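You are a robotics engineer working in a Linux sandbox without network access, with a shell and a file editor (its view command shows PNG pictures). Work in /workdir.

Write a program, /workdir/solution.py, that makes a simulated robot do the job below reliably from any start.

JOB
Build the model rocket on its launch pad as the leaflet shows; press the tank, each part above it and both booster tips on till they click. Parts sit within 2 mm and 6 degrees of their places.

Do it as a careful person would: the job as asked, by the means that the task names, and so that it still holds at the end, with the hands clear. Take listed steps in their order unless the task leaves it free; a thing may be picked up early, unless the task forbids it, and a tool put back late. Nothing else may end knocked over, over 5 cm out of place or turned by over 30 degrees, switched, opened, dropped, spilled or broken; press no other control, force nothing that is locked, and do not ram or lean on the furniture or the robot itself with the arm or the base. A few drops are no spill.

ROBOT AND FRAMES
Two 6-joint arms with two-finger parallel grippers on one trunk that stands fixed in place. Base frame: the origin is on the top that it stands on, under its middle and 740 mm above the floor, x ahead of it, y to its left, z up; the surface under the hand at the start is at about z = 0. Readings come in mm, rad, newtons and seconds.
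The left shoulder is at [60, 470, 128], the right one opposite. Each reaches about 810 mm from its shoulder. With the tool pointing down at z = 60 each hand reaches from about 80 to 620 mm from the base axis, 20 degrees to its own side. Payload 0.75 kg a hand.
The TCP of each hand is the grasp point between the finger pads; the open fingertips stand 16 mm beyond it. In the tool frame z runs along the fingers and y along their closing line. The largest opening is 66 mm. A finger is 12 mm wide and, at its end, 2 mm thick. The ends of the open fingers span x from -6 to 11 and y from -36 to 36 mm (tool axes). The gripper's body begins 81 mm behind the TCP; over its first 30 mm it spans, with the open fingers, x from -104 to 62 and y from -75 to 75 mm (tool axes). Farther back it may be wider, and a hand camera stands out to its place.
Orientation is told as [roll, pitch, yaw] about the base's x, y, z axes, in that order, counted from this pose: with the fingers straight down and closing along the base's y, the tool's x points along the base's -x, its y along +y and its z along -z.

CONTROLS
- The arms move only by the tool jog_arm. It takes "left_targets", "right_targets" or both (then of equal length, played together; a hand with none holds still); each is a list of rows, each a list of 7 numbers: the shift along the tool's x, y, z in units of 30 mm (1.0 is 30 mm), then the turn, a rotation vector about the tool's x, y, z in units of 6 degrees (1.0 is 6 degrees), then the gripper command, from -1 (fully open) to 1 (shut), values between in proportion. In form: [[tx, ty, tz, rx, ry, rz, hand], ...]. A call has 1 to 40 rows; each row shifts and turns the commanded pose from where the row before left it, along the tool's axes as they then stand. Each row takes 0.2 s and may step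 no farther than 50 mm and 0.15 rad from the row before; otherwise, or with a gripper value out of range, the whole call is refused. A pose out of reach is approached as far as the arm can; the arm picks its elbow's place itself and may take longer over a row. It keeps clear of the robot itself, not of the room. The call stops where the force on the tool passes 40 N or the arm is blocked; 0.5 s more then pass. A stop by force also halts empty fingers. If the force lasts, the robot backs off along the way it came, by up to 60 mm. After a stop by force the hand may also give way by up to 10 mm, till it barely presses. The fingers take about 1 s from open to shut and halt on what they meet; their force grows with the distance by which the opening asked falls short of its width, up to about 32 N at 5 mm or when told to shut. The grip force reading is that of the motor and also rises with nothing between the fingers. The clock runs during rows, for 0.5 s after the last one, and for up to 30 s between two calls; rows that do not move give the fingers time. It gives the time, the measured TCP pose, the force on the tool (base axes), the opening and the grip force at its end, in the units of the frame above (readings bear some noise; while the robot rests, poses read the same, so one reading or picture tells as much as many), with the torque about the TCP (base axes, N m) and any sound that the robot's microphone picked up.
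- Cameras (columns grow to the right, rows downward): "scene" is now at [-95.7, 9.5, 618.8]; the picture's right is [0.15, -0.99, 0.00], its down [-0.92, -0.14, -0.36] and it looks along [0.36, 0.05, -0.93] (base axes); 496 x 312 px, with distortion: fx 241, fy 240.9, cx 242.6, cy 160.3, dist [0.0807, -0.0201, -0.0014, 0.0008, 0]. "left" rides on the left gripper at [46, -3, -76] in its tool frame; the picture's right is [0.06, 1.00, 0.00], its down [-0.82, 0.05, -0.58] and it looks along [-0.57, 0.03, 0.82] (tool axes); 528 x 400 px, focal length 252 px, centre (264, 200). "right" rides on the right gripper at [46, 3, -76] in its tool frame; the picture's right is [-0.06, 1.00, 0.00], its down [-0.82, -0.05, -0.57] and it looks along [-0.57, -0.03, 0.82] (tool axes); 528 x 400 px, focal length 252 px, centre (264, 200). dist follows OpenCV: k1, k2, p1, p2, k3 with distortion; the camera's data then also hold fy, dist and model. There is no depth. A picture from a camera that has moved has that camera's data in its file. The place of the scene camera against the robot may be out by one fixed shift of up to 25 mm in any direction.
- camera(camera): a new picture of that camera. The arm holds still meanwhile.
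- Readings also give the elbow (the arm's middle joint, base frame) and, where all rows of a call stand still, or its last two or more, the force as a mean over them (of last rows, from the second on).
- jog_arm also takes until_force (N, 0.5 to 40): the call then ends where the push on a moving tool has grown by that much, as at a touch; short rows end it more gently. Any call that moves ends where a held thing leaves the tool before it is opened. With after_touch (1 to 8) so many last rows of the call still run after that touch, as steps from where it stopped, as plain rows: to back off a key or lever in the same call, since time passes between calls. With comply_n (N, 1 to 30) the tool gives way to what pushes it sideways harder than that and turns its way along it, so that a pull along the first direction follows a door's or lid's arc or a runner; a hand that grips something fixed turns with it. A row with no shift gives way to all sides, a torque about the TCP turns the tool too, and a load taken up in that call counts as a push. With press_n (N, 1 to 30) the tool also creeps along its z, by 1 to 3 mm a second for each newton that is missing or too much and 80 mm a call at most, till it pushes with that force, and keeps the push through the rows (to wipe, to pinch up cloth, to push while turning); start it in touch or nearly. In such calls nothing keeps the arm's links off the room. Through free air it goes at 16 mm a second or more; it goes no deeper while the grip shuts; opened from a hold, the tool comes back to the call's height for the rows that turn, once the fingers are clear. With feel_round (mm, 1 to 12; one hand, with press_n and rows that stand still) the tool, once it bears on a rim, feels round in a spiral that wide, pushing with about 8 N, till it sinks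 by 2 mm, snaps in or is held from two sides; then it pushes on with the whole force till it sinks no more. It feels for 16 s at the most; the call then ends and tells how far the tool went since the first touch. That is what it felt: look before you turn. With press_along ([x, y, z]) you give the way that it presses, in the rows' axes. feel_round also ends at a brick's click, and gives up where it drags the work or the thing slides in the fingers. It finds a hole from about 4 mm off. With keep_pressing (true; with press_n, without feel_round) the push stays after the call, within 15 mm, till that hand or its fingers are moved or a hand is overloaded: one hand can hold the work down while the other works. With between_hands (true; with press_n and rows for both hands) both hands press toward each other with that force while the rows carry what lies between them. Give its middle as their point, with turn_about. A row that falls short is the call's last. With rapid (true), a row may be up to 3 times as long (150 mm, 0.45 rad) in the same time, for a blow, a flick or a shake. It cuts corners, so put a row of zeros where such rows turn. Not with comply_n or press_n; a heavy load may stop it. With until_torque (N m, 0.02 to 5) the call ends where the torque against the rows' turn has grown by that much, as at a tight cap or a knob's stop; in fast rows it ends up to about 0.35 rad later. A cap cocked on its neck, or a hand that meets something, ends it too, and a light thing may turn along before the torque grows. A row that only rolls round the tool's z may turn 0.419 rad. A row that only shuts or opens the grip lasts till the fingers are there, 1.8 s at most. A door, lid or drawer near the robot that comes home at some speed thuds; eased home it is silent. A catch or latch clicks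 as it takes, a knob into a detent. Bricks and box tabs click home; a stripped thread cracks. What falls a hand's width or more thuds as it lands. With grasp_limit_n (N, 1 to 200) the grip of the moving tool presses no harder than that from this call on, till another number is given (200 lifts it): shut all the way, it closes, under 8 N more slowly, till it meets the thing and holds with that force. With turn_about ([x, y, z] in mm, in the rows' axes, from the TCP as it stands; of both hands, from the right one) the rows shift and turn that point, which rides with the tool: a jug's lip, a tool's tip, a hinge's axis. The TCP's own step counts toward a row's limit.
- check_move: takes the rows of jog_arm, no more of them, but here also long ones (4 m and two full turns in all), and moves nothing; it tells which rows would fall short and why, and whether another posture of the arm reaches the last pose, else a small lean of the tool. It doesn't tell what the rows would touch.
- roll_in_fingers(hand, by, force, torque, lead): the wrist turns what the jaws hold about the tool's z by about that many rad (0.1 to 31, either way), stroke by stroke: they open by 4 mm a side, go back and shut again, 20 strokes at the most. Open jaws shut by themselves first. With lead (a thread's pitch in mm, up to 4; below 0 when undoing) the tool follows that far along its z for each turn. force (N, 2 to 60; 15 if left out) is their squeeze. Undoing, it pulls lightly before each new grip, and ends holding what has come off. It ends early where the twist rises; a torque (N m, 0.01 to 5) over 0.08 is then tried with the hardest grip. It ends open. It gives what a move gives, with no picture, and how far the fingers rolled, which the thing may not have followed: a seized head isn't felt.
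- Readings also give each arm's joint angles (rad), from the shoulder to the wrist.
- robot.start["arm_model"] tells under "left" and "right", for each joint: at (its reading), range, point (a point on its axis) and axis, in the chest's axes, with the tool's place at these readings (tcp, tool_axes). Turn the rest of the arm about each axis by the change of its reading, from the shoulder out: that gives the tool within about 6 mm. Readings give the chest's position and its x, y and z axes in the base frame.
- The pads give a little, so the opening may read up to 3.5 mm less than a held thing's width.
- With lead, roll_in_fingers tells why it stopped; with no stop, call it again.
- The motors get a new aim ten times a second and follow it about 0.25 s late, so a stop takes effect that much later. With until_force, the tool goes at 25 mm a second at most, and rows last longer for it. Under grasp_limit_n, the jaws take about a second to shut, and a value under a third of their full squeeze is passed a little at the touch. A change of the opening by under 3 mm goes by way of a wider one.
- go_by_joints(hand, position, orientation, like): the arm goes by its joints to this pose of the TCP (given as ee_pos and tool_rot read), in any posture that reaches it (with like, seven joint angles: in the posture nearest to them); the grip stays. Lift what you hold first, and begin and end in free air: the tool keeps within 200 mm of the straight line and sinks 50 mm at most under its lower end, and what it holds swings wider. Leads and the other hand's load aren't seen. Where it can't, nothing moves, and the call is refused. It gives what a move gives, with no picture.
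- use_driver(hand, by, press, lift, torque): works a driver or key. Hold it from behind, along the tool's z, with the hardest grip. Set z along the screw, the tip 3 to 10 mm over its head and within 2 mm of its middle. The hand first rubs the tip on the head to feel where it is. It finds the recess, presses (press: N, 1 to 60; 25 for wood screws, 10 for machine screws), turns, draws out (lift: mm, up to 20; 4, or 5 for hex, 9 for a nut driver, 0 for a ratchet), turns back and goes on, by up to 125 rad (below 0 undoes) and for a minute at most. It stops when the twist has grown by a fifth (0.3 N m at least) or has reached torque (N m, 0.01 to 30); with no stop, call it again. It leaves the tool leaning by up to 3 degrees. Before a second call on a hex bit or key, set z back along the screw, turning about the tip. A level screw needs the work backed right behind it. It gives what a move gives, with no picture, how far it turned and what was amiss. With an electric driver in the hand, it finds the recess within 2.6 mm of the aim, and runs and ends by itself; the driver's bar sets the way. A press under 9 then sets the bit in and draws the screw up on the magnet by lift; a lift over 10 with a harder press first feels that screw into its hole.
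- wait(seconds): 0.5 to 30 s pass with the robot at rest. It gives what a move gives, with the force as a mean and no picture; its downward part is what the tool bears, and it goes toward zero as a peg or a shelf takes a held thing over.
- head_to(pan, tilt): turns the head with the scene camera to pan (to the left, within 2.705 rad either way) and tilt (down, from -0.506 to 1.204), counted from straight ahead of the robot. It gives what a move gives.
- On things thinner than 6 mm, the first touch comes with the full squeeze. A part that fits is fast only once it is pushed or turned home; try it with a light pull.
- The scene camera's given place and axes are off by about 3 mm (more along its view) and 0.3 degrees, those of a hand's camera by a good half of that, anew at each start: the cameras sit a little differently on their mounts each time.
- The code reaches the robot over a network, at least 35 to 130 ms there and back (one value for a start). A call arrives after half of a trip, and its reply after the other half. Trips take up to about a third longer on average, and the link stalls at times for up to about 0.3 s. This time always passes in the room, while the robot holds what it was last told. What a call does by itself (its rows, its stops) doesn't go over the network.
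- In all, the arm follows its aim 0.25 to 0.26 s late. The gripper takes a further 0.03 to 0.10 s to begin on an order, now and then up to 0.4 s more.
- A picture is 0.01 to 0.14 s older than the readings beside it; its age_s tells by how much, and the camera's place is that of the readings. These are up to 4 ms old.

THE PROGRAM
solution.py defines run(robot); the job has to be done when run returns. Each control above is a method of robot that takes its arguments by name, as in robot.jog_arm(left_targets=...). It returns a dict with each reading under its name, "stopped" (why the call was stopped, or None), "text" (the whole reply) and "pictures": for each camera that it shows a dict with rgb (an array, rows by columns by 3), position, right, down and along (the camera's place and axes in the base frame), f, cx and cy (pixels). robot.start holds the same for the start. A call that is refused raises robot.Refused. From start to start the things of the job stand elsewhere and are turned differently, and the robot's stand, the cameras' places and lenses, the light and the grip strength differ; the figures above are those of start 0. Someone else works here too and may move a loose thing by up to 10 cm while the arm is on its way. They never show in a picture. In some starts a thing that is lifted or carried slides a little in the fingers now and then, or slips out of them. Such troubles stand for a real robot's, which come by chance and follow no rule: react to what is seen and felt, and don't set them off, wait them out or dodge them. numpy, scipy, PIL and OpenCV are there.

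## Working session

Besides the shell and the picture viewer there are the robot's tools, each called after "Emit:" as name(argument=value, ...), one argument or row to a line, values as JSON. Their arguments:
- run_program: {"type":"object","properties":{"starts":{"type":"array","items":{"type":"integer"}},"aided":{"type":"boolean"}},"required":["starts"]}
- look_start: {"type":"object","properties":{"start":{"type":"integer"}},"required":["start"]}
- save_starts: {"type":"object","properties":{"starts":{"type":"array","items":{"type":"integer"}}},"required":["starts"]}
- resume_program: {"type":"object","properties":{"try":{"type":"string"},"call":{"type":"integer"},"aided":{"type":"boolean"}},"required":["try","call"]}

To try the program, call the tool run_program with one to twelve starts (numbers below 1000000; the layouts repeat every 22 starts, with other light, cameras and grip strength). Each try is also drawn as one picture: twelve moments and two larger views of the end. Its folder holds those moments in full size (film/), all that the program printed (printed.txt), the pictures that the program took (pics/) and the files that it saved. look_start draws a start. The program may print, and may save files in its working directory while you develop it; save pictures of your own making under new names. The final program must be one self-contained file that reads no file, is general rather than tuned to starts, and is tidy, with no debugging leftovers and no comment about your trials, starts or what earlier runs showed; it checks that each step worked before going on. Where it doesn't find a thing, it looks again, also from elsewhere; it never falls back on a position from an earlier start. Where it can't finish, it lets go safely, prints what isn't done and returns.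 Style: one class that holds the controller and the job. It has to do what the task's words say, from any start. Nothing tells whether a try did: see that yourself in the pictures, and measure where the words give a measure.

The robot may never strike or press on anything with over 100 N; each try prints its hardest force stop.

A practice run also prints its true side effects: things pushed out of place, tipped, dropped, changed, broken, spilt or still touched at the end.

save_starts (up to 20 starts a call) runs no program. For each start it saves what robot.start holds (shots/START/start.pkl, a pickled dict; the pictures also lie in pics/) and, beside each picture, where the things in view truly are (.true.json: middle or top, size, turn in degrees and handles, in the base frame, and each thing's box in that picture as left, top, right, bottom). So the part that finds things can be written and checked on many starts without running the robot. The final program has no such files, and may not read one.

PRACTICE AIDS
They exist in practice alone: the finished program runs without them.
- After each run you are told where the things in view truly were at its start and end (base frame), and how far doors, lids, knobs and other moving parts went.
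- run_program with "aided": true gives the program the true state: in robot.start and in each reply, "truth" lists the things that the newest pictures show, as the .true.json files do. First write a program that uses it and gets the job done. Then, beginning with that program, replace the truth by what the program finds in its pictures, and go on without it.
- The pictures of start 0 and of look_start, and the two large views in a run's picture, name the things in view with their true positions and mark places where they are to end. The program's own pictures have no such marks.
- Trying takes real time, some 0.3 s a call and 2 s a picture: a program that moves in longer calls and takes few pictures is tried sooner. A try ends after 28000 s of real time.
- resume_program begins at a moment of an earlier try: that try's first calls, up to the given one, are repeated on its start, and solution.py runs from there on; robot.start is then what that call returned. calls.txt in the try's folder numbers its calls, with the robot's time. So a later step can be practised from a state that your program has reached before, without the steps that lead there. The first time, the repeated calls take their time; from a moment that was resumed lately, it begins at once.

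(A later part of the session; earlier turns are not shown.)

```bash
cd /workdir; cat src/g_class2.py src/g_class3.py
```

```text
    # ------------------------------------------------------------------ keeping track of things

    def add_thing(self, kind, holder=None, place=None):
        """A thing that is yet to be found; a fin has the rack as its holder, and its place there."""
        size = len(self.covariance)
        self.covariance = np.pad(self.covariance, (0, 6))
        self.things.append(Record(kind=kind, shape=SHAPES[kind], part=PARTS.get(kind), slots=slice(size, size + 6),
                                  frame=shift((-1000, 0, 0)), holder=holder, place=place, lost=holder is None,
                                  seen=False, handled=False, not_at=[]))
        return self.things[-1]

    def looks(self, thing):
        """The shape by which a thing is found."""
        members = [(each.shape, each.place) for each in self.things if each.holder is thing]
        if members:
            return joined([(thing.shape, np.eye(4))] + members)
        return LEAFLET_FOOT if thing.kind == "leaflet" else thing.shape

    def others(self, thing):
        return [each for each in self.things if each is not thing and each.holder is not thing and not each.lost]

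    def place_roughly(self, thing, frame, spread, turn, anchor=slice(0, 0), lever=np.zeros((6, 0))):
        """Forgets a thing's place but for this frame, whose error may follow that of an anchor."""
        thing.frame, thing.lost = frame, False
        self.covariance[thing.slots] = lever @ self.covariance[anchor]
        self.covariance[:, thing.slots] = self.covariance[thing.slots].T.copy()
        self.covariance[thing.slots, thing.slots] = lever @ self.covariance[anchor, anchor] @ lever.T
        self.loosen(thing, (spread, spread, 2.5 if thing.kind == "booster" else 0.4, 0.004, 0.004, turn))
        for each in self.things:
            if each.holder is thing:
                self.place_on(each, thing, each.place)

    def place_on(self, thing, base, place):
        self.place_roughly(thing, base.frame @ place, 1.5, 0.02, base.slots, carried_to(base.frame[:3, :3] @ place[:3, 3]))

    def loosen(self, thing, spreads):
        self.covariance[thing.slots, thing.slots] += np.diag(np.square(spreads))

    def relative_jacobian(self, arm, thing):
        """How the filter's errors move a thing as the arm's camera sees it."""
        tool, jacobian = true_tool(arm, arm.joints)
        result = np.zeros((6, len(self.covariance)))
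        result[:, arm.slots] = -carried_to(thing.frame[:3, 3] - tool[:3, 3]) @ jacobian
        result[:, thing.slots] = np.eye(6)
        return result

    def relative_covariance(self, arm, thing):
        jacobian = self.relative_jacobian(arm, thing)
        return jacobian @ self.covariance @ jacobian.T + np.diag(np.square([0.8, 0.8, 0.8, 0.007, 0.007, 0.01]))

    def absorb(self, arm, thing, fit):
        """Updates the arms' errors and the things' places with an edge fit."""
        jacobian = self.relative_jacobian(arm, thing)
        lever = carried_to(fit.frame[:3, 3] - apply(fit.frame, thing.shape.middle))
        floor = lever @ np.diag(np.square([0.35, 0.35, 0.5, 0.008, 0.008, 0.008])) @ lever.T
        soften = np.linalg.inv(np.eye(6) + fit.information @ floor)
        information = soften @ fit.information
        pull = information @ twist_between(thing.frame, fit.frame) + soften @ fit.pull
        cross = self.covariance @ jacobian.T
        gain = cross @ np.linalg.inv(np.eye(6) + information @ jacobian @ cross)
        change = gain @ pull
        self.covariance -= gain @ information @ cross.T
        self.covariance = (self.covariance + self.covariance.T) / 2
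        self.scene_shift = self.scene_shift + change[SCENE_SLOTS]
        for each in self.arms:
            each.errors = each.errors + change[each.slots]
        for each in self.things:
            each.frame = nudge(each.frame, change[each.slots])
        thing.seen, thing.lost, thing.not_at = True, False, []

    # ------------------------------------------------------------------------- the hand cameras

    def hand_view(self, arm):
        picture = self.call("camera", camera=arm.hand)["pictures"][arm.hand]
        return make_view(picture, self.tool(arm) @ arm.camera)

    def aim_view(self, arm, view, target):
        """Places the view by the newest estimates and lists what may hide the target in it."""
        tool = self.tool(arm)
        view.frame = tool @ arm.camera
        if arm.held:
            arm.held.frame = tool @ arm.grip
        view.blockers = [(fingers_shape(self.width(arm)), tool, 2.0)]
        view.blockers += [(thing.shape, thing.frame, 1.0) for thing in self.others(target)
                          if length(thing.frame[:2, 3] - target.frame[:2, 3]) < 150]

    def locate(self, arm, view, thing, radius=0):
        """Finds a thing in the view, where it was or within a radius; tells whether that worked."""
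        self.aim_view(arm, view, thing)
        shape, covariance, fits = self.looks(thing), self.relative_covariance(arm, thing), []
        if covariance[5, 5] < 0.2 ** 2 or thing.kind in ROUND_KINDS:
            fits.append(best_fit(view, shape, thing.frame, covariance))
        if radius and not any(is_good(view, shape, fit, 0.65) for fit in fits):
            wide = covariance + np.diag(np.square([4, 4, 0, 0, 0, 0]))
            wide[5], wide[:, 5], wide[5, 5] = 0, 0, 0.12 ** 2
            for start in self.guesses(view, thing, radius):
                fits.append(best_fit(view, shape, start, wide))
                if is_good(view, shape, fits[-1], 0.8):
                    break
        fits = [fit for fit in fits if is_good(view, shape, fit, 0.55)]
        if not fits:
            return False
        best = max(fits, key=lambda fit: fit.score - length(fit.frame[:2, 3] - thing.frame[:2, 3]) / 1500
                   - 0.1 * thing.seen * abs(yaw_between(thing.frame, fit.frame)))
        twist, yaw = twist_between(thing.frame, best.frame), yaw_between(thing.frame, best.frame)
        if abs(yaw) > 0.3 or twist[:2] @ np.linalg.solve(covariance[:2, :2], twist[:2]) > 14:
            self.place_roughly(thing, nudge(thing.frame, np.r_[twist[:2], 0, 0, 0, yaw]), 40, 0.5)
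        self.absorb(arm, thing, best)
        return True

    def guesses(self, view, thing, radius):
        """Frames near a thing's last place where the colours suit it, the least turned first."""
        shape, others, (x, y, _) = self.looks(thing), self.others(thing), middle_of(thing)
        masks = without(view, [other for other in others if other.kind not in (thing.kind, "rack", "stand")])
        masks["black"] = np.maximum(masks["black"], 0.75 * masks["grey"])
        rest = shift(-thing.frame[:3, 3] * (1, 1, 0)) @ thing.frame
        rests = [turned @ rest for turned in turned_frames(24 if thing.kind in SCENE_TURNS else 1)]
        frames = []
        for score, frame in colour_search(view, masks, shape, rests, (x - radius, x + radius, y - radius, y + radius)):
            centre = apply(frame, shape.middle)
            taken = any(other.kind == thing.kind and length(middle_of(other) - centre) < 22 for other in others)
            if score > 0.3 and not taken and length(centre[:2] - (x, y)) < 1.4 * radius:
                frames.append(frame)
        if thing.kind in ("pad", "tail"):
            return [frame @ upright(yaw=yaw * DEG) for frame in frames[:1] for yaw in sorted(range(-80, 81, 20), key=abs)]
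        return frames[:4]

    def overview(self, arm, thing, distance, yaw, tilt=25):
        """Goes to the least awkward frame from which the camera sees a thing from that far."""
        options = []
        for turn in (0, 0.5, -0.5, 1.2, -1.2):
            for lean in (0, 15, 30, 45, -15):
                axes = rot(UP * (yaw + turn)) @ rot((0, -lean * DEG, 0)) @ TOOL_DOWN
                sight = axes @ rot((0, -tilt * DEG, 0)) @ UP
                tool = pose(axes, middle_of(thing) - distance * sight - axes @ arm.camera[:3, 3])
                cost = self.reach_cost(arm, tool, 0) + 2 * abs(turn)
                if cost < np.inf:
                    cost += max(20 - self.clearance(arm, joints_for(arm, tool)[0], arm.opening), 0) ** 2 / 15
                options.append((cost, tool))
        cost, tool = min(options, key=lambda option: option[0])
        if cost < 15:
            self.travel(arm, tool)
        return cost < 15

    def find(self, arm, thing, yaw):
        """Looks for a thing from near by, then from higher up and from other sides."""
        for distance, turn in ((210, 0), (310, 0), (270, 1.3), (270, -1.3)):
            target = thing.holder or thing
            if self.overview(arm, target, distance, yaw + turn):
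                view = self.hand_view(arm)
                if self.locate(arm, view, target, 130):
                    if target is thing or self.locate(arm, view, thing):
                        return
                    target, thing.holder = thing, None
        target.lost = True
        target.not_at.append(middle_of(target)[:2])
        raise RuntimeError(f"the {target.kind} is not to be seen")

    def calibrate(self, arm):
        """Looks at the pad from three sides, which shows the errors of the arm's joints."""
        toward = self.rocket.frame[:2, 3] - arm.shoulder[:2]
        self.loosen(self.rocket, (6, 6, 0, 0, 0, 0))
        for turn in (0.0, -1.3, 1.3):
            self.find(arm, self.rocket, np.arctan2(toward[1], toward[0]) + turn)
        arm.calibrated = True
        self.park(arm)

    def check_grip(self, arm, view):
        """Measures how the held part sits in the fingers; tells whether it shows there."""
        thing, tool = arm.held, self.tool(arm)
        self.aim_view(arm, view, thing)
        del view.blockers[1:]
        spread = carried_to(tool[:3, :3] @ (arm.first_grip[:3, 3] - PINCH)) @ np.kron(np.eye(2), tool[:3, :3])
        firm, slid = (best_fit(view, thing.shape, tool @ arm.first_grip, spread @ np.diag(np.square(spreads)) @ spread.T)
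                      for spreads in ((1.2, 1.8, 1.2, 0.012, 0.02, 0.03), (4, 1.8, 6, 0.02, 0.15, 0.05)))
        fit = slid if slid.score > firm.score + 0.05 else firm
        if not is_good(view, thing.shape, fit, 0.5):
            return False
        thing.frame, arm.grip = fit.frame, inverse(tool) @ fit.frame
        arm.off_centre = np.clip(apply(arm.grip, thing.part.hold)[1], -3, 3)
        if fit is slid:
            arm.first_grip = arm.grip
        return True

    def refit(self, arm, view, member):
        """Fits one mounted part by itself, as it has some play on its seat."""
        self.aim_view(arm, view, self.rocket)
        view.blockers += [(SHAPES[each.kind], self.rocket.frame @ each.frame, 0.3)
                          for each in self.mounted if each is not member]
        shape, spreads = SHAPES[member.kind], (0.8, 0.8, 0.3, 0.003, 0.003, 0.02)
        fit = best_fit(view, shape, self.rocket.frame @ member.frame, np.diag(np.square(spreads)))
        if is_good(view, shape, fit, 0.55):
            frame = inverse(self.rocket.frame) @ fit.frame
            member.frame = upright(*frame[:2, 3], member.seat[2, 3], yaw_between(np.eye(4), frame))

    # ------------------------------------------------------------------------- the scene camera

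    def scene_view(self):
        """A picture of the scene camera, with all but the table masked out."""
        picture = self.call("camera", camera="scene")["pictures"]["scene"]
        view = make_view(picture, shift(self.scene_shift) @ camera_frame(picture))
        masks = colour_masks(view)
        table = cv2.erode((masks["table"] > 0.5).astype(np.uint8), np.ones((5, 5)))
        on_table = np.zeros(table.shape, np.float32)
        fill_outline(on_table, cv2.findNonZero(table), 1)
        for mask in masks.values():
            mask *= cv2.dilate(on_table, np.ones((5, 5)))
        return view

    def survey(self):
        """Parks the arms, and finds with the scene camera what is lost or has left its place."""
        for arm in self.arms:
            self.park(arm)
        view = self.scene_view()
        changed = changes(view, self.scene or view)
        vacated = changed & (colour_masks(view)["table"] > 0.5)
        for thing in self.things:
            covered = covered_by(view, [thing])
            if thing.lost or not thing.holder and (vacated & covered).sum() > 0.3 * covered.sum():
                self.seek(view, thing, 1 - 0.4 * ~changed if self.scene else 1)
        self.scene = view

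    def seek(self, view, thing, weights):
        """Places a thing where the scene camera shows it, or else where a hand is to look next."""
        shape, last = self.looks(thing), middle_of(thing)[:2]
        rest = upright(yaw=yaw_between(np.eye(4), thing.frame))
        rests = [upright(yaw=turn * DEG) @ rest for turn in SCENE_TURNS.get(thing.kind, (0,))]
        found = colour_search(view, without(view, self.others(thing), weights), shape, rests, TABLE_AREA)
        if thing.lost:
            frames = [frame for score, frame in found[:3 * len(rests)] if score > 0.15]
            frames += [shift((x, y, 0)) @ rest for x, y in ([last] if thing.handled else []) + SWEEP]
            frames = [frame for frame in frames
                      if all(length(apply(frame, shape.middle)[:2] - place) > 50 for place in thing.not_at)]
        else:
            frames = [frame for score, frame in found[:1]
                      if score > 0.4 and 20 < length(apply(frame, shape.middle)[:2] - last) < 140]
        for frame in frames[:1]:
            sight = frame[:3, 3] - view.frame[:3, 3]
            lever = np.zeros((6, 3))
            lever[:2] = np.c_[np.eye(2), -sight[:2] / sight[2]]
            self.place_roughly(thing, frame, 7, 0.08 if thing.kind in ("rack", "tank") else 0.5, SCENE_SLOTS, lever)

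    # -------------------------------------------------------------------------------- planning

    def reach_cost(self, arm, tool, rise):
        """The strain of holding the tool here and `rise` above, or infinity if out of reach."""
        joints, spare = backward(arm, tool)
        above, spare_above = backward(arm, shift(UP * rise) @ tool)
        spare = min(spare, spare_above)
        if spare < 8 or not (self.within_limits(arm, joints) and self.within_limits(arm, above)):
            return np.inf
        slant = np.arccos(np.clip(-tool[2, 2], -1, 1))
        mishaps = sum(np.abs(joints - earlier).max() < 0.22 for earlier in arm.mishaps)
        return (2 * max(1 - spare / 70, 0) ** 2 + 0.08 * joints[5] ** 2 + 3 * max(abs(joints[5]) - 2.7, 0)
                + 2.5 * slant ** 2 + 0.5 * joints[3] ** 2 + 3 * mishaps)

    def best_turn(self, arm, station, grasp, bound=np.inf):
        """Of the turns that a station allows, the best to hold a part in: (cost, the part's frame)."""
        frames = [station.frame @ turned for turned in turned_frames(station.turns)]
        costs = [self.reach_cost(arm, each @ grasp, station.rise) for each in frames]
        best = (np.inf, None)
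        for index in np.argsort(costs):
            if costs[index] >= min(best[0], bound):
                break
            tools = [shift(UP * up) @ frames[index] @ grasp for up in (0, station.rise / 2)]
            gap = min(self.clearance(arm, joints_for(arm, tool)[0], station.opening) for tool in tools)
            cost = costs[index] + max(7 - gap, 0) ** 2 / 8
            if cost < best[0]:
                best = (cost, frames[index])
        return best

    def pick_station(self, thing):
        return Record(frame=thing.frame, turns=thing.part.symmetry, rise=40,
                      opening=min(thing.part.width + 20, FULL_OPENING))

    def seat_station(self, thing, seat):
        return Record(frame=self.rocket.frame @ seat, turns=thing.part.symmetry, rise=thing.part.entry + 15,
                      opening=thing.part.width + 10)

    def best_grasp(self, thing, stations, arms):
        """The arm and grasp that serve all stations best; the grasp is told for the first one."""
        best = Record(cost=np.inf, thing=thing)
        for lean, arm, turn in product(LEANS, arms, thing.part.turns):
            grasp, cost, frames = grasp_frame(thing.part, turn, lean), 3 * (thing.kind == "fin" and turn == 180), []
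            for station in stations:
                strain, frame = self.best_turn(arm, station, grasp, best.cost - cost)
                cost, frames = cost + strain, frames + [frame]
                if cost >= best.cost:
                    break
            else:
                best = Record(cost=cost, thing=thing, arm=arm, grasp=inverse(stations[0].frame) @ frames[0] @ grasp)
        return best

    def plan_for(self, thing, seat, arms):
        """The best way to take a part to a seat: in one go, or else by way of a new grip."""
        source, goal = self.pick_station(thing), self.seat_station(thing, seat)
        plan, regrip = self.best_grasp(thing, [source, goal], arms), False
        if plan.cost > REGRIP_COST:
            first = self.best_grasp(thing, [source], arms)
            first.cost += REGRIP_COST + self.best_grasp(thing, [goal], self.arms).cost
            if first.cost < plan.cost:
                plan, regrip = first, True
        plan.seat, plan.regrip = seat, regrip
        return plan

    def plan(self, kind):
        """The next part of a kind with its seat, chosen so that the others can follow."""
        things = [thing for thing in self.things if thing.kind == kind]
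        seats = [seat for seat in PARTS[kind].seats if not any(np.allclose(seat, each.seat) for each in self.mounted)]
        plans = [[self.plan_for(thing, seat, self.arms) for seat in seats] for thing in things]
        rows, columns = linear_sum_assignment([[min(plan.cost, 1e3) for plan in row] for row in plans])
        return min((plans[row][column] for row, column in zip(rows, columns)),
                   key=lambda plan: (not plan.thing.handled, plan.cost))

    def free_spot(self, arm):
        """The tool frame that stands the held part on a clear spot near the pad's line."""
        thing, best = arm.held, (np.inf, None)
        for spot in sorted(FREE_SPOTS, key=lambda spot: abs(spot[1, 3] - self.rocket.frame[1, 3])):
            ball = np.array([[*spot[:2, 3], 15, np.hypot(*thing.shape.corners[:, :2].T).max()]])
            gap = min(shape_distance(each.shape, each.frame, ball) for each in self.others(thing))
            cost = abs(spot[1, 3] - self.rocket.frame[1, 3]) / 50 + max(30 - gap, 0) ** 2 / 50
            station = Record(frame=spot, turns=ROUND, rise=40, opening=thing.part.width + 12)
            strain, frame = self.best_turn(arm, station, inverse(arm.grip), best[0] - cost)
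            if cost + strain < best[0]:
                best = (cost + strain, frame @ inverse(arm.grip))
        if best[1] is None:
            raise RuntimeError(f"there is no place to put the {thing.kind} down")
        return best[1]
```

```bash
cd /workdir; cat src/g_class4.py; cat dev/harness.py
```

```text
    # ------------------------------------------------------------------- picking and letting go

    def confirm(self, arm, thing):
        """Looks that a thing is still where it was last seen."""
        before = middle_of(thing)
        if not self.locate(arm, self.hand_view(arm), thing) or length(middle_of(thing) - before) > 8:
            arm.mishaps.append(arm.joints)
            raise RuntimeError(f"the {thing.kind} is not where it was")

    def pick(self, rough):
        """Finds the part of a plan and grips it; gives the plan as it then stands."""
        arm, thing = rough.arm, rough.thing
        self.find(arm, thing, heading(thing.frame @ rough.grasp))
        plan = self.plan_for(thing, rough.seat, [arm])
        if plan.cost > rough.cost + 4:
            raise RuntimeError(f"the {thing.kind} stands otherwise than was planned for")

        def grasp(rise):
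            return shift(UP * rise) @ thing.frame @ plan.grasp @ shift((0, -arm.off_centre, 0))

        rise = top_of(thing) - apply(thing.frame, thing.part.hold)[2] + 20
        self.travel(arm, grasp(rise))
        self.confirm(arm, thing)
        arm.opening = self.pick_station(thing).opening
        self.settle(arm, grasp(rise - 6), 2.5)
        self.settle(arm, grasp(0), 1.5)
        self.confirm(arm, thing)
        if length(self.miss(arm, grasp(0))) > 2:
            self.settle(arm, grasp(0), 1.2)
        self.set_opening(arm, 0)
        thing.holder, thing.handled = None, True
        if not -5 < self.width(arm) - thing.part.width < 2 or self.width(arm) < 2:
            self.set_opening(arm, self.pick_station(thing).opening)
            arm.mishaps.append(arm.joints)
            raise RuntimeError(f"the fingers did not get the {thing.kind}")
        grip = inverse(self.tool(arm)) @ thing.frame
        arm.grip = arm.first_grip = shift((0, arm.off_centre - apply(grip, thing.part.hold)[1], 0)) @ grip
        arm.held = thing
        return plan

    def release(self, arm):
        """Opens the fingers and draws the hand up off the part."""
        thing = arm.held
        self.set_opening(arm, thing.part.width + 12)
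        arm.held = None
        self.place_roughly(thing, thing.frame, 3, 0.05)
        self.lift(arm, top_of(thing) - apply(thing.frame, thing.part.hold)[2] + 25)
        self.set_opening(arm, FULL_OPENING)

    def set_down(self, arm):
        """Stands the held part on the table."""
        thing, target = arm.held, self.free_spot(arm)
        self.travel(arm, shift(UP * 30) @ target)
        self.settle(arm, shift(UP * 1.5) @ target, 2)
        self.press(arm, 8)
        self.press(arm, 0)
        self.release(arm)
        self.place_roughly(thing, upright(*thing.frame[:2, 3], 0, yaw_between(np.eye(4), thing.frame)), 3, 0.05)

    def give_up_grip(self, arm, reason):
        """Ends an attempt that needs a new grip on the part."""
        if self.holds_something(arm):
            self.set_down(arm)
        raise RuntimeError(reason)

    # ------------------------------------------------------------------------------- mounting

    def base_of(self, thing, seat):
        bases = [each for each in self.mounted if each.kind == thing.part.base]
        return min(bases, key=lambda each: length(each.seat[:3, 3] - seat[:3, 3]), default=None)

    def tool_over(self, arm, seat, height):
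        """The tool frame that holds the part that high above its seat, allowing for the base's play."""
        base = self.base_of(arm.held, seat)
        play = base.frame @ inverse(base.seat) if base else np.eye(4)
        return self.rocket.frame @ shift(UP * height) @ play @ seat @ inverse(arm.grip)

    def height_over(self, arm, seat):
        return self.miss(arm, self.tool_over(arm, seat, 0), arm.grip[:3, 3])[2]

    def look_down(self, arm, seat, radius=0):
        """Measures the held part and the rocket in one picture; tells whether the rocket shows."""
        view, base = self.hand_view(arm), self.base_of(arm.held, seat)
        if not (self.holds_something(arm) and self.check_grip(arm, view)):
            self.give_up_grip(arm, f"the {arm.held.kind} is not in the fingers as it was")
        found = self.locate(arm, view, self.rocket, radius)
        if found and base:
            self.refit(arm, view, base)
        return found

    def approach(self, plan):
        """Carries the held part to above its seat; gives the seat, turned as suits the arm."""
        arm, thing = plan.arm, plan.thing
        above = max(thing.part.entry + 22, self.rocket.shape.height + 12 - plan.seat[2, 3])
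        for rise, choice in ((0, 0), (0, 0), (70, -1), (70, 0), (0, 0)):
            cost, frame = self.best_turn(arm, self.seat_station(thing, plan.seat), inverse(arm.grip))
            if plan.regrip or cost > plan.cost + REGRIP_COST:
                self.give_up_grip(arm, f"the {thing.kind} needs another grip to reach its seat")
            seat = inverse(self.rocket.frame) @ frame
            expected = self.tool_over(arm, seat, above)
            sides = [shift(UP * rise) @ expected @ shift((-8, y, 0)) for y in ((0,) if thing.kind == "fin" else (65, -65))]
            sides.sort(key=lambda tool: self.reach_cost(arm, tool, 0)
                       + max(15 - self.clearance(arm, joints_for(arm, tool)[0], thing.part.width), 0))
            self.travel(arm, sides[choice])
            if self.look_down(arm, seat, 130):
                change = twist_between(expected, self.tool_over(arm, seat, above))
                if length(change[:3]) < 12 and length(change[3:]) < 0.15:
                    self.glide(arm, self.tool_over(arm, seat, above))
                    return seat
        self.rocket.lost = True
        raise RuntimeError("the launch pad is not to be seen")

    def enter(self, arm, seat, aside):
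        """Lowers the held part in small, corrected steps to just inside the mouth of its seat."""
        foot, height = arm.grip[:3, 3], arm.held.part.entry + 3.5

        def aim(level):
            return shift(aside) @ self.tool_over(arm, seat, level)

        self.settle(arm, aim(height), 0.8, foot)
        self.loosen(self.rocket, (1, 1, 0, 0, 0, 0.02))
        while height > arm.held.part.entry - 3:
            height -= 2 if length(self.miss(arm, aim(0), foot)[:2]) < 0.9 else 1
            self.glide(arm, aim(height))
            self.trim(arm, aim(self.height_over(arm, seat)))

    def click_home(self, arm, seat):
        """Presses ever harder, as long as the part gives way, till it clicks; tells whether it did."""
        for force in (6, 10, 14, 18, 23, 28, 33):
            clicked = "snap" in self.heard
            if not self.press(arm, force) or clicked:
                break
            if "snap" not in self.heard and force > 6 and arm.held.part.entry - self.height_over(arm, seat) < force / 9:
                break
        self.press(arm, 0)
        return "snap" in self.heard

    def slide_home(self, arm, seat):
        """Slides a loose-fitting part down its seat; tells whether it got to the bottom."""
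        entry = arm.held.part.entry
        for force in (6, 10):
            if self.height_over(arm, seat) > entry - 2.5:
                self.press(arm, force)
        arm.goal, arm.push = arm.joints, 0
        for needed, level in ((entry - 1.5, entry - 10), (entry - 6, 2)):
            height = self.height_over(arm, seat)
            if height > needed:
                return False
            self.glide(arm, shift(UP * (level - height)) @ self.tool(arm), step=8)
        self.press(arm, 8)
        self.press(arm, 0)
        return self.height_over(arm, seat) < 7

    def insert(self, arm, seat):
        """Puts the held part on its seat, trying a little to each side where it doesn't go in."""
        part = arm.held.part
        for aside in ASIDES:
            self.settle(arm, self.tool_over(arm, seat, part.entry + 8), 1.5, arm.grip[:3, 3])
            before, bias = self.rocket.frame, arm.bias
            if not self.look_down(arm, seat) or length(twist_between(before, self.rocket.frame)[:3]) > 6:
                arm.mishaps.append(arm.joints)
                raise RuntimeError("the launch pad is not where it was")
            self.heard = ""
            self.enter(arm, seat, aside)
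            if self.click_home(arm, seat) if part.clicks else self.slide_home(arm, seat):
                return
            arm.bias = bias
            self.lift(arm, part.entry + 8 - self.height_over(arm, seat))
        arm.mishaps.append(arm.joints)
        self.give_up_grip(arm, f"the {arm.held.kind} does not go on")

    def inspect(self, arm, thing, seat):
        """Looks that a part which doesn't click has stayed on its seat."""
        self.place_on(thing, self.rocket, seat)
        self.loosen(thing, (0, 0, 2, 0.02, 0.02, 0))
        view = self.hand_view(arm)
        self.locate(arm, view, self.rocket)
        if not self.locate(arm, view, thing):
            self.find(arm, thing, heading(self.tool(arm)))
        miss = twist_between(self.rocket.frame @ seat, thing.frame)
        if length(miss[:2]) > 3.5 or miss[2] > 3 or length(miss[3:5]) > 6 * DEG:
            raise RuntimeError(f"the {thing.kind} does not sit right")

    def place(self, plan):
        arm, thing = plan.arm, plan.thing
        seat = self.approach(plan)
        self.insert(arm, seat)
        try:
            self.release(arm)
        finally:
            if thing.part.clicks:
                self.record(plan)
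        if not thing.part.clicks:
            self.inspect(arm, thing, seat)
            self.record(plan)

    def record(self, plan):
        """Makes a part one with the rocket."""
        self.things = [each for each in self.things if each is not plan.thing]
        self.mounted.append(Record(kind=plan.thing.kind, seat=plan.seat, frame=plan.seat))
        self.rocket.shape = joined([(SHAPES["pad"], np.eye(4))] + [(SHAPES[each.kind], each.frame) for each in self.mounted])

    # --------------------------------------------------------------------------------- the job

    def fetch(self, kind):
        """Plans for the next part of a kind and picks it up."""
        while True:
            plan = self.plan(kind)
            if plan.cost > 4 * REGRIP_COST:
                plan.thing.lost = True
                plan.thing.not_at.append(middle_of(plan.thing)[:2])
                raise RuntimeError(f"the {kind} is out of reach")
            if plan.arm.calibrated:
                return self.pick(plan)
            self.calibrate(plan.arm)

    def mount(self, kind):
        """Puts the next part of a kind on the rocket, starting over after each setback."""
        done, plan = len(self.mounted), None
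        for _ in range(ATTEMPTS):
            try:
                self.survey()
                if not any(arm.held for arm in self.arms):
                    plan = self.fetch(kind)
                    self.lift(plan.arm, 25)
                self.place(plan)
            except (RuntimeError, self.robot.Refused) as setback:
                print(f"Setback: {setback}.")
            if len(self.mounted) > done:
                return True
        return False

    def withdraw(self, arm):
        """Puts down what the hand still holds and parks it."""
        for _ in range(3):
            try:
                if self.holds_something(arm):
                    self.set_down(arm)
                return self.park(arm)
            except (RuntimeError, self.robot.Refused) as setback:
                print(f"Setback: {setback}.")

    def build(self):
        steps = [kind for kind, part in PARTS.items() for _ in part.seats]
        try:
            if not self.scene:
                for arm in self.arms:
                    self.get_in_step(arm)
                self.call("head_to", pan=0.0, tilt=1.2)
            for kind in steps[len(self.mounted):]:
                if not self.mount(kind):
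                    break
        finally:
            for arm in self.arms:
                self.withdraw(arm)
            missing = steps[len(self.mounted):]
            print(f"Not done: {', '.join(missing)}." if missing else "The rocket is built.")


def run(robot):
    cv2.setNumThreads(1)
    RocketBuilder(robot).build()


# ======== dev harness (not part of the final program)
import pickle as _pk, time as _time, traceback as _tb, copy as _copy, os as _os
np.set_printoptions(suppress=True, linewidth=200, precision=2)
_LOG = []; _N = [0]; _F = open("trace.txt", "w", buffering=1); _T = [0.0]
def note(*a): print(f"[{_N[0]} t{_T[0]:.0f}]", *a, file=_F)
_print = print
def print(*a, **k):
    if "file" in k: return _print(*a, **k)
    note(*a)
    if not str(a[0]).startswith(" "): _print(*a)
class _Proxy:
    def __init__(s, r): s._r = r; s.start = r.start; s.Refused = r.Refused
    def __getattr__(s, name):
        def f(**k):
            try: o = getattr(s._r, name)(**k)
            except s._r.Refused as e:
                _N[0] += 1; note("REFUSED", name, str(e)[:300]); raise
            _N[0] += 1; _T[0] = o.get("time", _T[0])
            d = dict(o)
            if "pictures" in d: d["pictures"] = {c: {**p, "rgb": cv2.imencode(".png", p["rgb"])[1]} for c, p in d["pictures"].items()}
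            _LOG.append(("call", _N[0], name, k, d))
            extra = [l for l in o["text"].split("\n") if any(w in l for w in ("heard", "out of reach", "stopp", "left the", "slip"))]
            if o.get("truth") and name == "camera": _LOG.append(("truth", _N[0], o["truth"]))
            if o.get("stopped") or extra: note("!", name, o.get("stopped"), [l[:250] for l in extra])
            return o
        return f
_C = []; _is_good = is_good; _best_fit = best_fit
def best_fit(view, shape, expected, covariance):
    fit = _best_fit(view, shape, expected, covariance)
    _C.append(f"{fit.score:.2f}/{fit.matched:.0f}/{colour_share(view, shape, fit.frame):.2f}"); return fit
def _deg(T): return np.r_[T[:3, 3], rotvec(T[:3, :3]) / DEG].round(1)
class _Dev(RocketBuilder):
    def _rec(s, what, arm, view, thing, ok, **k):
        _LOG.append(("fit", _N[0], what, dict(kind=thing.kind, mounted=[(m.kind, m.frame.copy()) for m in s.mounted], frame=thing.frame.copy(), cam=s.tool(arm) @ arm.camera, tool=s.tool(arm), hand=arm.hand, width=s.width(arm), ok=ok, joints=arm.joints, errors=arm.errors, fit=s.__dict__.get("_fit"), cam0=view.frame.copy(), held=None if arm.held is None else (arm.held.kind, arm.grip.copy()), **k)))
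    def absorb(s, arm, thing, fit):
        s._fit = fit; s._inn = twist_between(thing.frame, fit.frame) * [1, 1, 1, 1 / DEG, 1 / DEG, 1 / DEG]
        RocketBuilder.absorb(s, arm, thing, fit)
    def locate(s, arm, view, thing, *a, **k):
        _C.clear(); s._inn = None; t = _time.process_time(); before = thing.frame
        ok = RocketBuilder.locate(s, arm, view, thing, *a, **k)
        note("  locate", arm.hand[0], thing.kind, ok, _deg(thing.frame), "moved %.1f" % length(thing.frame[:3, 3] - before[:3, 3]), "inn", None if s._inn is None else s._inn.round(1), *_C[:5], "best %.2f" % s._fit.score if ok else "", "%.1fs" % (_time.process_time() - t))
        s._rec("locate", arm, view, thing, ok); return ok
    def check_grip(s, arm, view, *a, **k):
        _C.clear(); thing = arm.held; g = arm.grip
        ok = RocketBuilder.check_grip(s, arm, view, *a, **k)
        h = PARTS[thing.kind].hold
        note("  grip", thing.kind, ok, "w", s.width(arm), "hold", (apply(arm.grip, h) - PINCH).round(1), "axis", (arm.grip[:2, 2] / DEG).round(1), "chg", (apply(arm.grip, (0, 0, 0)) - apply(g, (0, 0, 0))).round(1), (rotvec(arm.grip[:3, :3] @ g[:3, :3].T) / DEG).round(1), *_C)
        s._rec("grip", arm, view, thing, ok); return ok
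    def settle(s, arm, target, tolerance, point=PINCH):
        n = _N[0]; r = RocketBuilder.settle(s, arm, target, tolerance, point)
        note("  settle", tolerance, _N[0] - n, (apply(s.tool(arm), point) - apply(target, point)).round(1), "bias", (arm.bias * 1000).round()); return r
    def height_over(s, arm, seat):
        m = s.miss(arm, s.tool_over(arm, seat, 0), arm.grip[:3, 3])
        if s.__dict__.get("_last") != _N[0]: note("  ins", arm.held.kind, arm.push, m.round(1), (twist_between(s.tool_over(arm, seat, 0), s.tool(arm))[3:] / DEG).round(1), s.readings[f"{arm.hand}_wrist_force"])
        s._last = _N[0]; return RocketBuilder.height_over(s, arm, seat)
    def enter(s, arm, seat, aside):
        note(" enter", arm.held.kind, aside); s._seat = seat; return RocketBuilder.enter(s, arm, seat, aside)
    def click_home(s, arm, seat):
        r = RocketBuilder.click_home(s, arm, seat); note(" click", arm.held.kind, r, "%.1f" % s.height_over(arm, seat)); return r
    def slide_home(s, arm, seat):
        r = RocketBuilder.slide_home(s, arm, seat); note(" slide", arm.held.kind, r, "%.1f" % s.height_over(arm, seat)); return r
    def inspect(s, arm, thing, seat):
        try: return RocketBuilder.inspect(s, arm, thing, seat)
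        finally: note(" inspect", thing.kind, (twist_between(s.rocket.frame @ seat, thing.frame) * [1, 1, 1, 1 / DEG, 1 / DEG, 1 / DEG]).round(1))
    def seek(s, view, thing, *a):
        lost, b = thing.lost, middle_of(thing); RocketBuilder.seek(s, view, thing, *a)
        note(" seek", thing.kind, "lost" if lost else "vacated", b.round(), "->", middle_of(thing).round(), "yaw %.0f" % (yaw_between(np.eye(4), thing.frame) / DEG))
    def set_down(s, arm):
        note(" set_down", arm.held.kind); return RocketBuilder.set_down(s, arm)
    def plan(s, kind, *a, **k):
        t = _time.process_time(); p = RocketBuilder.plan(s, kind, *a, **k)
        if p.cost < np.inf: note("plan", kind, p.arm.hand, "cost %.1f" % p.cost, "at", p.thing.frame[:3, 3].round(), "lean", round(np.arcsin(np.clip(p.grasp[2, 0], -1, 1)) / DEG), "regrip" * p.regrip, "%.1fs" % (_time.process_time() - t))
        else: note("plan", kind, "inf")
        return p
    def _dump(s):
        st = {k: v for k, v in s.__dict__.items() if k not in ("robot", "readings") and not k.startswith("_")}
        if s.scene: st["scene"] = Record(image=s.scene.image.astype(np.float16))
        _pk.dump(st, open(f"state_{_N[0]}.pkl", "wb"))
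    def survey(s):
        if not any(a.held for a in s.arms) and s.__dict__.get("_dumped") != _N[0]: s._dump()
        s._dumped = _N[0]; return RocketBuilder.survey(s)
    def mount(s, kind, *a, **k):
        note("==== step", len(s.mounted), kind, "cpu %.0f" % _time.process_time())
        return RocketBuilder.mount(s, kind, *a, **k)
def run(robot):
    cv2.setNumThreads(1); r = _Proxy(robot)
    if RESUME:
        b = _Dev.__new__(_Dev); b.__dict__.update(_pk.load(open(f"/workdir/runs/{RESUME[0]}/state_{RESUME[1]}.pkl", "rb"))); b.robot = r; _N[0] = RESUME[1]
        b.readings = {}
        for e in _pk.load(open(f"/workdir/runs/{RESUME[0]}/log.pkl", "rb")):
            if e[0] == "call" and e[1] <= RESUME[1]: b.readings.update(e[4])
        _LOG.append(("call", _N[0], "resume", {}, {k: v for k, v in b.readings.items() if k != "pictures"}))
        if b.scene: b.scene.image = b.scene.image.astype(np.float32)
        for t in b.things: t.part = PARTS.get(t.kind)
        for t in b.things: t.shape = joined([(SHAPES["pad"], np.eye(4))] + [(SHAPES[m.kind], m.frame) for m in b.mounted]) if t is b.rocket and b.mounted else SHAPES[t.kind]
    else: b = _Dev(r)
    try: b.build()
    except Exception: note(_tb.format_exc()); _print(_tb.format_exc()[-150:])
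    finally:
        note("errors", *[(a.errors * np.r_[np.full(12, 1 / DEG), 1, 1, 1, np.full(3, 1 / DEG)]).round(1) for a in b.arms], "cpu %.0f" % _time.process_time())
        _pk.dump(_LOG, open("log.pkl", "wb"))
```

```bash
cd /workdir; grep -n -v "  ins\|  settle" runs/014_start6/trace.txt | sed -n 1,140p | cut -c1-260 | tail -90
```

```text
12:[6 t10]  seek adapter lost [-1000.     0.    16.] -> [ 129. -239.   16.] yaw 0
13:[6 t10]  seek tip lost [-1000.     0.    15.] -> [140.  70.  15.] yaw 0
14:[6 t10]  seek tip lost [-1000.     0.    15.] -> [ 291. -176.   15.] yaw 0
15:[6 t10] plan tail right cost 0.0 at [ -93. -293.    0.] lean 0  0.1s
16:[8 t20]   locate r pad True [148.  -94.9  -0.    0.    0.   82.8] moved 11.7 inn [0.  0.  1.1 1.  2.  0. ] 0.68/207/1.00 0.68/209/1.00 0.68/209/1.00 0.69/211/1.00 0.69/209/1.00 best 0.80 1.1s
17:[10 t25]   locate r pad True [151.6 -93.7  -0.    0.    0.   81.6] moved 3.8 inn [ 1.   3.8 -0.  -0.1  0.4  0. ] 0.75/232/1.00 best 0.75 0.4s
18:[12 t30]   locate r pad True [152.  -94.2  -0.    0.    0.   81.6] moved 0.5 inn [-0.1 -0.1  0.4  0.3  0.1  0.1] 0.79/243/1.00 best 0.79 0.3s
19:[13 t37] plan tail right cost 0.4 at [ -93. -293.    0.] lean 0  0.1s
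20:[15 t45]   locate r tail False [ -93.1 -293.4    0.     0.     0.     0. ] moved 0.0 inn None 0.35/141/1.00 0.28/83/1.00 0.28/92/1.00 0.27/93/1.00 0.29/99/1.00  1.6s
21:[17 t49]   locate r tail True [ -79.5 -294.1   -0.     0.    -0.   -86.9] moved 13.6 inn [ 0.   0.  -1.6  0.  -0.1 -0. ] 0.63/252/0.74 0.63/253/0.73 0.63/251/0.73 0.45/169/0.76 0.50/200/0.73 best 0.72 1.3s
22:[19 t55]   locate r tail True [ -79.3 -295.1   -0.     0.1   -0.   -87. ] moved 1.0 inn [ 1.8 -0.6 -0.1  0.4 -0.3  0.1] 0.82/311/0.95 best 0.82 0.3s
25:[22 t58]   locate r tail True [ -79.2 -294.7   -0.     0.1   -0.   -87. ] moved 0.4 inn [ 0.1  0.3  0.2  0.  -0.   0. ] 0.76/287/0.91 best 0.76 0.2s
26:[26 t66]   grip tail True w 51.0 hold [ 0.1  1.4 -0.3] axis [-0.2 -0.1] chg [0.4 1.3 0.5] [0.1 0.1 0.1] 0.77/280/0.88 0.77/280/0.88
27:[26 t66]   locate r pad True [151.8 -92.4   0.    0.1   0.1  81.4] moved 0.0 inn [0.1 0.4 0.2 0.1 0.5 0.4] 0.71/115/1.00 best 0.71 0.2s
29:[29 t69]   grip tail True w 51.0 hold [ 0.   1.4 -0.3] axis [-0.2 -0.2] chg [-0.   0.1  0. ] [-0.1 -0.  -0. ] 0.76/275/0.85 0.76/275/0.85
30:[29 t69]   locate r pad True [151.8 -91.9   0.    0.1   0.1  81.1] moved 0.4 inn [-0.4 -0.4 -0.4 -0.1 -0.1  0. ] 0.76/53/1.00 best 0.76 0.1s
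31:[29 t69]  enter tail [0. 0. 0.]
39:[38 t80]  slide tail True 0.5
40:[42 t84]   locate r pad True [151.7 -91.7   0.    0.1   0.1  81.2] moved 0.2 inn [-0.1  0.3  0.1 -0.  -0.1  0. ] 0.76/108/1.00 best 0.76 0.3s
41:[42 t84]   locate r tail True [151.6 -91.2  15.7   0.2   0.2 -98.5] moved 0.6 inn [-0.2  0.6 -0.3  0.3 -0.1  0.4] 0.78/284/0.89 best 0.78 0.2s
43:[42 t84] ==== step 1 fin cpu 17
44:[44 t90] plan fin left cost 3.4 at [ 27. 190.   5.] lean 10  4.9s
45:[46 t100]   locate l pad True [146.  -92.3   0.    0.1   0.1  81.5] moved 5.8 inn [ 5.5 -1.2 -3.3  0.5 -4.6 -2.8] 0.80/481/1.00 best 0.80 0.4s
46:[48 t104]   locate l pad True [145.6 -92.3   0.    0.    0.   81.7] moved 0.4 inn [-0.2  1.3  0.3  0.1 -0.4 -0.1] 0.83/492/1.00 best 0.83 0.4s
47:[50 t108]   locate l pad True [145.6 -93.1   0.    0.    0.   81.7] moved 0.9 inn [ 0.7 -1.1  0.3 -0.1 -0.2 -0.1] 0.81/476/0.99 best 0.81 0.5s
48:[51 t115] plan fin left cost 3.2 at [ 27. 190.   5.] lean 10  5.3s
49:[53 t125]   locate l rack True [ 60.7 158.4   0.    0.    0.1  -2.8] moved 12.8 inn [ 8.9 -9.4  0.4  0.3  0.5 -2.8] 0.78/471/0.98 best 0.78 0.5s
50:[53 t125]   locate l fin True [ 37.7 182.5   5.    0.    0.   -2.8] moved 0.4 inn [ 0.5 -0.1 -0.2 -0.  -0.2 -0. ] 0.81/132/1.00 best 0.81 0.1s
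51:[55 t128]   locate l fin True [ 37.1 180.5   5.1   0.1   0.   -2.7] moved 2.1 inn [-1.4  0.7 -0.   0.3 -0.1 -0.1] 0.89/136/0.93 best 0.89 0.2s
54:[58 t131]   locate l fin True [ 37.1 180.6   5.1   0.    0.1  -2.7] moved 0.2 inn [-0.  -0.1 -0.2 -0.1  0.  -0.2] 0.89/131/0.95 best 0.89 0.2s
55:[63 t145]   grip fin True w 3.7 hold [-0.1 -0.9 -1.4] axis [10.2 -0. ] chg [ 0.  -0.8 -0.6] [-0.1 -0.3  0.3] 0.88/71/0.85 0.88/72/0.85
56:[63 t145]   locate l pad True [144.8 -95.3  -0.   -0.    0.1  81.9] moved 0.3 inn [-0.2 -0.4  1.3 -0.1 -0.4  0.1] 0.82/236/1.00 best 0.82 0.1s
58:[66 t147]   grip fin True w 3.7 hold [-0.5 -0.9 -0.6] axis [10.1 -0. ] chg [-0.3 -0.   0.7] [ 0.   0.1 -0.1] 0.86/70/0.89 0.86/69/0.89
59:[66 t147]   locate l pad True [144.8 -95.3  -0.   -0.    0.1  81.9] moved 0.1 inn [-0.1 -0.1 -0.2 -0.1 -0.2 -0. ] 0.81/205/1.00 best 0.81 0.2s
60:[66 t147]  enter fin [0. 0. 0.]
69:[77 t161]  slide fin True -1.0
70:[81 t165]   locate l pad True [144.7 -94.5  -0.   -0.    0.1  81.5] moved 0.7 inn [-0.1  0.8 -0.1 -0.1 -0.2 -0.4] 0.81/227/1.00 best 0.81 0.3s
71:[81 t165]   locate l fin True [134.9 -80.3  22.2  -0.4  -0.1 126.5] moved 0.7 inn [ 0.4  0.6  0.2  0.  -0.5  0.1] 0.90/67/1.00 best 0.90 0.1s
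73:[81 t165] ==== step 2 fin cpu 34
74:[83 t175] plan fin left cost 3.6 at [ 39. 226.   5.] lean 10  3.7s
75:[85 t184]   locate l rack True [ 60.1 155.6   0.    0.    0.1  -2.7] moved 0.3 inn [ 0.2  1.8 -2.   0.2  0.6  0. ] 0.75/284/0.92 best 0.75 0.4s
76:[85 t184]   locate l fin True [ 39.4 226.9   5.1   0.    0.1  -3.1] moved 1.2 inn [ 0.6  1.3  0.1 -0.   0.1 -0.5] 0.72/29/1.00 best 0.72 0.1s
77:[87 t186]   locate l fin True [ 39.2 226.7   5.3   0.1  -0.   -3. ] moved 0.4 inn [-0.3 -0.6  0.7 -0.1 -0.5  0.1] 0.83/112/0.93 best 0.83 0.2s
80:[90 t189]   locate l fin True [ 39.1 226.5   5.4   0.1  -0.   -2.8] moved 0.2 inn [-0.2 -0.2  0.4 -0.2 -0.3  0.4] 0.88/130/0.94 best 0.88 0.3s
81:[94 t197]   grip fin True w 3.6 hold [-1.  -0.9 -2.4] axis [10.1  0.1] chg [ 0.4  0.2 -0.7] [-0.1 -0.1  0.7] 0.89/72/0.98 0.89/73/0.98
82:[94 t197]   locate l pad True [144.9 -95.2   0.   -0.    0.1  81.3] moved 0.3 inn [ 0.4 -0.4  0.3 -0.  -0.1 -0.3] 0.83/327/0.98 best 0.83 0.2s
84:[97 t200]   grip fin True w 3.6 hold [-1.3 -0.9 -1.8] axis [10.3  0.1] chg [-0.5  0.   0.6] [-0.  -0.2 -0. ] 0.87/69/0.97 0.87/70/0.97
85:[97 t200]   locate l pad True [144.9 -95.3   0.   -0.1   0.1  81.3] moved 0.1 inn [ 0.2  0.   0.4 -0.  -0.2 -0.2] 0.80/286/1.00 best 0.80 0.2s
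86:[97 t200]  enter fin [0. 0. 0.]
94:[106 t211]  slide fin True -0.8
95:[110 t216]   locate l pad True [145.  -95.8   0.   -0.1   0.1  80.9] moved 0.5 inn [ 0.1 -0.4 -0.4  0.3  0.  -0.4] 0.78/302/0.95 best 0.78 0.4s
96:[110 t216]   locate l fin True [158.4 -86.5  22.3  -0.5   0.3  36.7] moved 0.8 inn [-0.3 -0.8  0.4 -0.6  0.1  0.9] 0.90/67/1.00 best 0.90 0.1s
98:[110 t216] ==== step 3 fin cpu 42
99:[112 t223] plan fin right cost 5.5 at [32. 88.  5.] lean 10  2.1s
100:[113 t233] ! jog_arm None ["right hand out of reach, approached as far as the arm can: row 25 (row 25: the arm would meet the robot's body; short by 34.0 mm and 0.052 rad)"]
101:[114 t234] Setback: the right arm stopped short.
102:[115 t237] ! jog_arm None ['right hand out of reach, approached as far as the arm can: row 7 (row 7: joint 5 at its end (1 is at the shoulder); short by 22.0 mm and 0.052 rad)']
103:[116 t238] Setback: the right arm stopped short.
104:[117 t240] ! jog_arm None ['right hand out of reach, approached as far as the arm can: row 3 (row 3: joint 5 at its end (1 is at the shoulder); short by 22.0 mm and 0.052 rad)']
105:[118 t241] Setback: the right arm stopped short.
106:[119 t242] ! jog_arm None ['right hand out of reach, approached as far as the arm can: row 2 (row 2: joint 5 at its end (1 is at the shoulder); short by 10.0 mm and 0.035 rad)']
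107:[120 t243] Setback: the right arm stopped short.
108:[121 t244] ! jog_arm None ['right hand out of reach, approached as far as the arm can: row 2 (row 2: joint 5 at its end (1 is at the shoulder); short by 10.0 mm and 0.035 rad)']
109:[122 t245] Setback: the right arm stopped short.
110:[123 t246] ! jog_arm None ['right hand out of reach, approached as far as the arm can: row 2 (row 2: joint 5 at its end (1 is at the shoulder); short by 11.0 mm and 0.035 rad)']
111:[124 t247] Setback: the right arm stopped short.
112:[125 t248] ! jog_arm None ['right hand out of reach, approached as far as the arm can: row 2 (row 2: joint 5 at its end (1 is at the shoulder); short by 22.0 mm and 0.052 rad)']
113:[126 t249] Setback: the right arm stopped short.
114:[127 t250] ! jog_arm None ['right hand out of reach, approached as far as the arm can: row 2 (row 2: joint 5 at its end (1 is at the shoulder); short by 22.0 mm and 0.052 rad)']
115:[128 t251] Setback: the right arm stopped short.
116:[129 t252] ! jog_arm None ['right hand out of reach, approached as far as the arm can: row 2 (row 2: joint 5 at its end (1 is at the shoulder); short by 22.0 mm and 0.052 rad)']
117:[130 t253] Setback: the right arm stopped short.
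118:[131 t255] ! jog_arm None ['right hand out of reach, approached as far as the arm can: row 2 (row 2: joint 5 at its end (1 is at the shoulder); short by 33.0 mm and 0.07 rad)']
119:[132 t256] Setback: the right arm stopped short.
120:[133 t256] ! jog_arm None ['right hand out of reach, approached as far as the arm can: row 1 (row 1: joint 5 at its end (1 is at the shoulder); short by 9.0 mm and 0.017 rad)']
121:[134 t257] Setback: the right arm stopped short.
122:[135 t258] ! jog_arm None ['right hand out of reach, approached as far as the arm can: row 2 (row 2: joint 5 at its end (1 is at the shoulder); short by 33.0 mm and 0.07 rad)']
123:[136 t259] Setback: the right arm stopped short.
124:[137 t260] ! jog_arm None ['right hand out of reach, approached as far as the arm can: row 1 (row 1: joint 5 at its end (1 is at the shoulder); short by 13.0 mm and 0.035 rad)']
125:[138 t261] Setback: the right arm stopped short.
126:[139 t262] ! jog_arm None ['right hand out of reach, approached as far as the arm can: row 1 (row 1: joint 5 at its end (1 is at the shoulder); short by 11.0 mm and 0.035 rad)']
127:[140 t263] Setback: the right arm stopped short.
128:[141 t264] ! jog_arm None ['right hand out of reach, approached as far as the arm can: row 1 (row 1: joint 5 at its end (1 is at the shoulder); short by 9.0 mm and 0.017 rad)']
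129:[142 t265] Setback: the right arm stopped short.
130:[143 t266] ! jog_arm None ['right hand out of reach, approached as far as the arm can: row 2 (row 2: joint 5 at its end (1 is at the shoulder); short by 26.0 mm and 0.07 rad)']
131:[144 t267] Setback: the right arm stopped short.
132:[145 t268] ! jog_arm None ['right hand out of reach, approached as far as the arm can: row 1 (row 1: joint 5 at its end (1 is at the shoulder); short by 10.0 mm and 0.035 rad)']
133:[146 t269] Setback: the right arm stopped short.
134:[146 t269] Not done: fin, fin, tank, booster, booster, tip, tip, adapter, upper stage, nose.
135:[146 t269] errors [ 0.8  0.1 -0.4 -4.1  0.5 -1.8  0.   0.2 -0.8  0.8  2.8 -0.   0.4  0.3 -0.9  0.1 -0.2 -0.3] [ 0.5  0.3 -0.4 -2.2  0.7  1.7  0.   0.5 -0.4  0.4 -0.   0.  -1.4 -1.3  0.2  0.  -0.   0.3] cpu 51
```

```bash
cd /workdir; for s in 1 2 4 5 7 8 9 10 11 12 13; do echo "== $s"; grep -n "!\|Setback\|REFUSED" runs/014_start$s/trace.txt | grep -v "snap" | cut -c1-330; done; ls runs/014_start6
```

```text
== 1
321:[413 t637] ! jog_arm stopped in row 1 (right hand): the force on the tool passed its limit at 40 N (the readings are from after the stop); the commanded pose is now the measured one ['stopped in row 1 (right hand): the force on the tool passed its limit at 40 N (the readings are from after the stop); the commanded pose is no
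== 2
291:[366 t574] ! jog_arm None ['left hand out of reach, approached as far as the arm can: row 3 (row 3: joint 5 at its end (1 is at the shoulder); short by 13.0 mm and 0.0 rad)']
292:[367 t575] Setback: the left arm stopped short.
== 4
155:[197 t342] ! jog_arm None ["right hand out of reach, approached as far as the arm can: row 30 (row 30: the arm would meet the robot's body; short by 5.0 mm and 0.0 rad)"]
156:[198 t342] Setback: the right arm stopped short.
336:[456 t738] ! jog_arm stopped in row 2 (right hand): the force on the tool passed its limit at 40 N (the readings are from after the stop); the commanded pose is now the measured one ['stopped in row 2 (right hand): the force on the tool passed its limit at 40 N (the readings are from after the stop); the commanded pose is no
337:[457 t739] Setback: the right arm stopped short.
342:[470 t760] ! jog_arm stopped in row 2 (right hand): the force on the tool passed its limit at 47 N (the readings are from after the stop); the commanded pose is now the measured one ['stopped in row 2 (right hand): the force on the tool passed its limit at 47 N (the readings are from after the stop); the commanded pose is no
343:[471 t761] Setback: the right arm stopped short.
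348:[484 t783] ! jog_arm stopped in row 2 (right hand): the force on the tool passed its limit at 41 N (the readings are from after the stop); the commanded pose is now the measured one ['stopped in row 2 (right hand): the force on the tool passed its limit at 41 N (the readings are from after the stop); the commanded pose is no
349:[485 t784] Setback: the right arm stopped short.
354:[497 t805] ! jog_arm stopped in row 2 (right hand): the force on the tool passed its limit at 40 N (the readings are from after the stop); the commanded pose is now the measured one ['stopped in row 2 (right hand): the force on the tool passed its limit at 40 N (the readings are from after the stop); the commanded pose is no
355:[498 t806] Setback: the right arm stopped short.
363:[514 t830] ! jog_arm stopped in row 1 (right hand): the force on the tool passed its limit at 40 N (the readings are from after the stop); the commanded pose is now the measured one ['stopped in row 1 (right hand): the force on the tool passed its limit at 40 N (the readings are from after the stop); the commanded pose is no
== 5
156:[196 t311] ! jog_arm None ["right hand out of reach, approached as far as the arm can: row 5 (row 5: the arm would meet the robot's body; short by 4.0 mm and 0.0 rad)"]
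157:[197 t312] Setback: the right arm stopped short.
258:[334 t537] Setback: the tip is not where it was.
== 7
== 8
== 9
318:[407 t638] Setback: the nose is not where it was.
== 10
170:[207 t333] ! jog_arm stopped in row 7 (right hand): the held thing left the tool; the commanded pose is now the measured one ['stopped in row 7 (right hand): the held thing left the tool; the commanded pose is now the measured one']
171:[208 t334] Setback: the right arm stopped short.
== 11
== 12
127:[146 t266] Setback: the fin is not where it was.
132:[152 t287] Setback: the fin is not where it was.
242:[309 t559] Setback: the tip is not in the fingers as it was.
== 13
calls.txt
film
film.png
log.pkl
pics
printed.txt
solution.py
state_110.pkl
state_114.pkl
state_116.pkl
state_118.pkl
state_120.pkl
state_122.pkl
state_124.pkl
state_126.pkl
state_128.pkl
state_130.pkl
state_132.pkl
state_134.pkl
state_136.pkl
state_138.pkl
state_3.pkl
state_42.pkl
state_81.pkl
trace.txt
```

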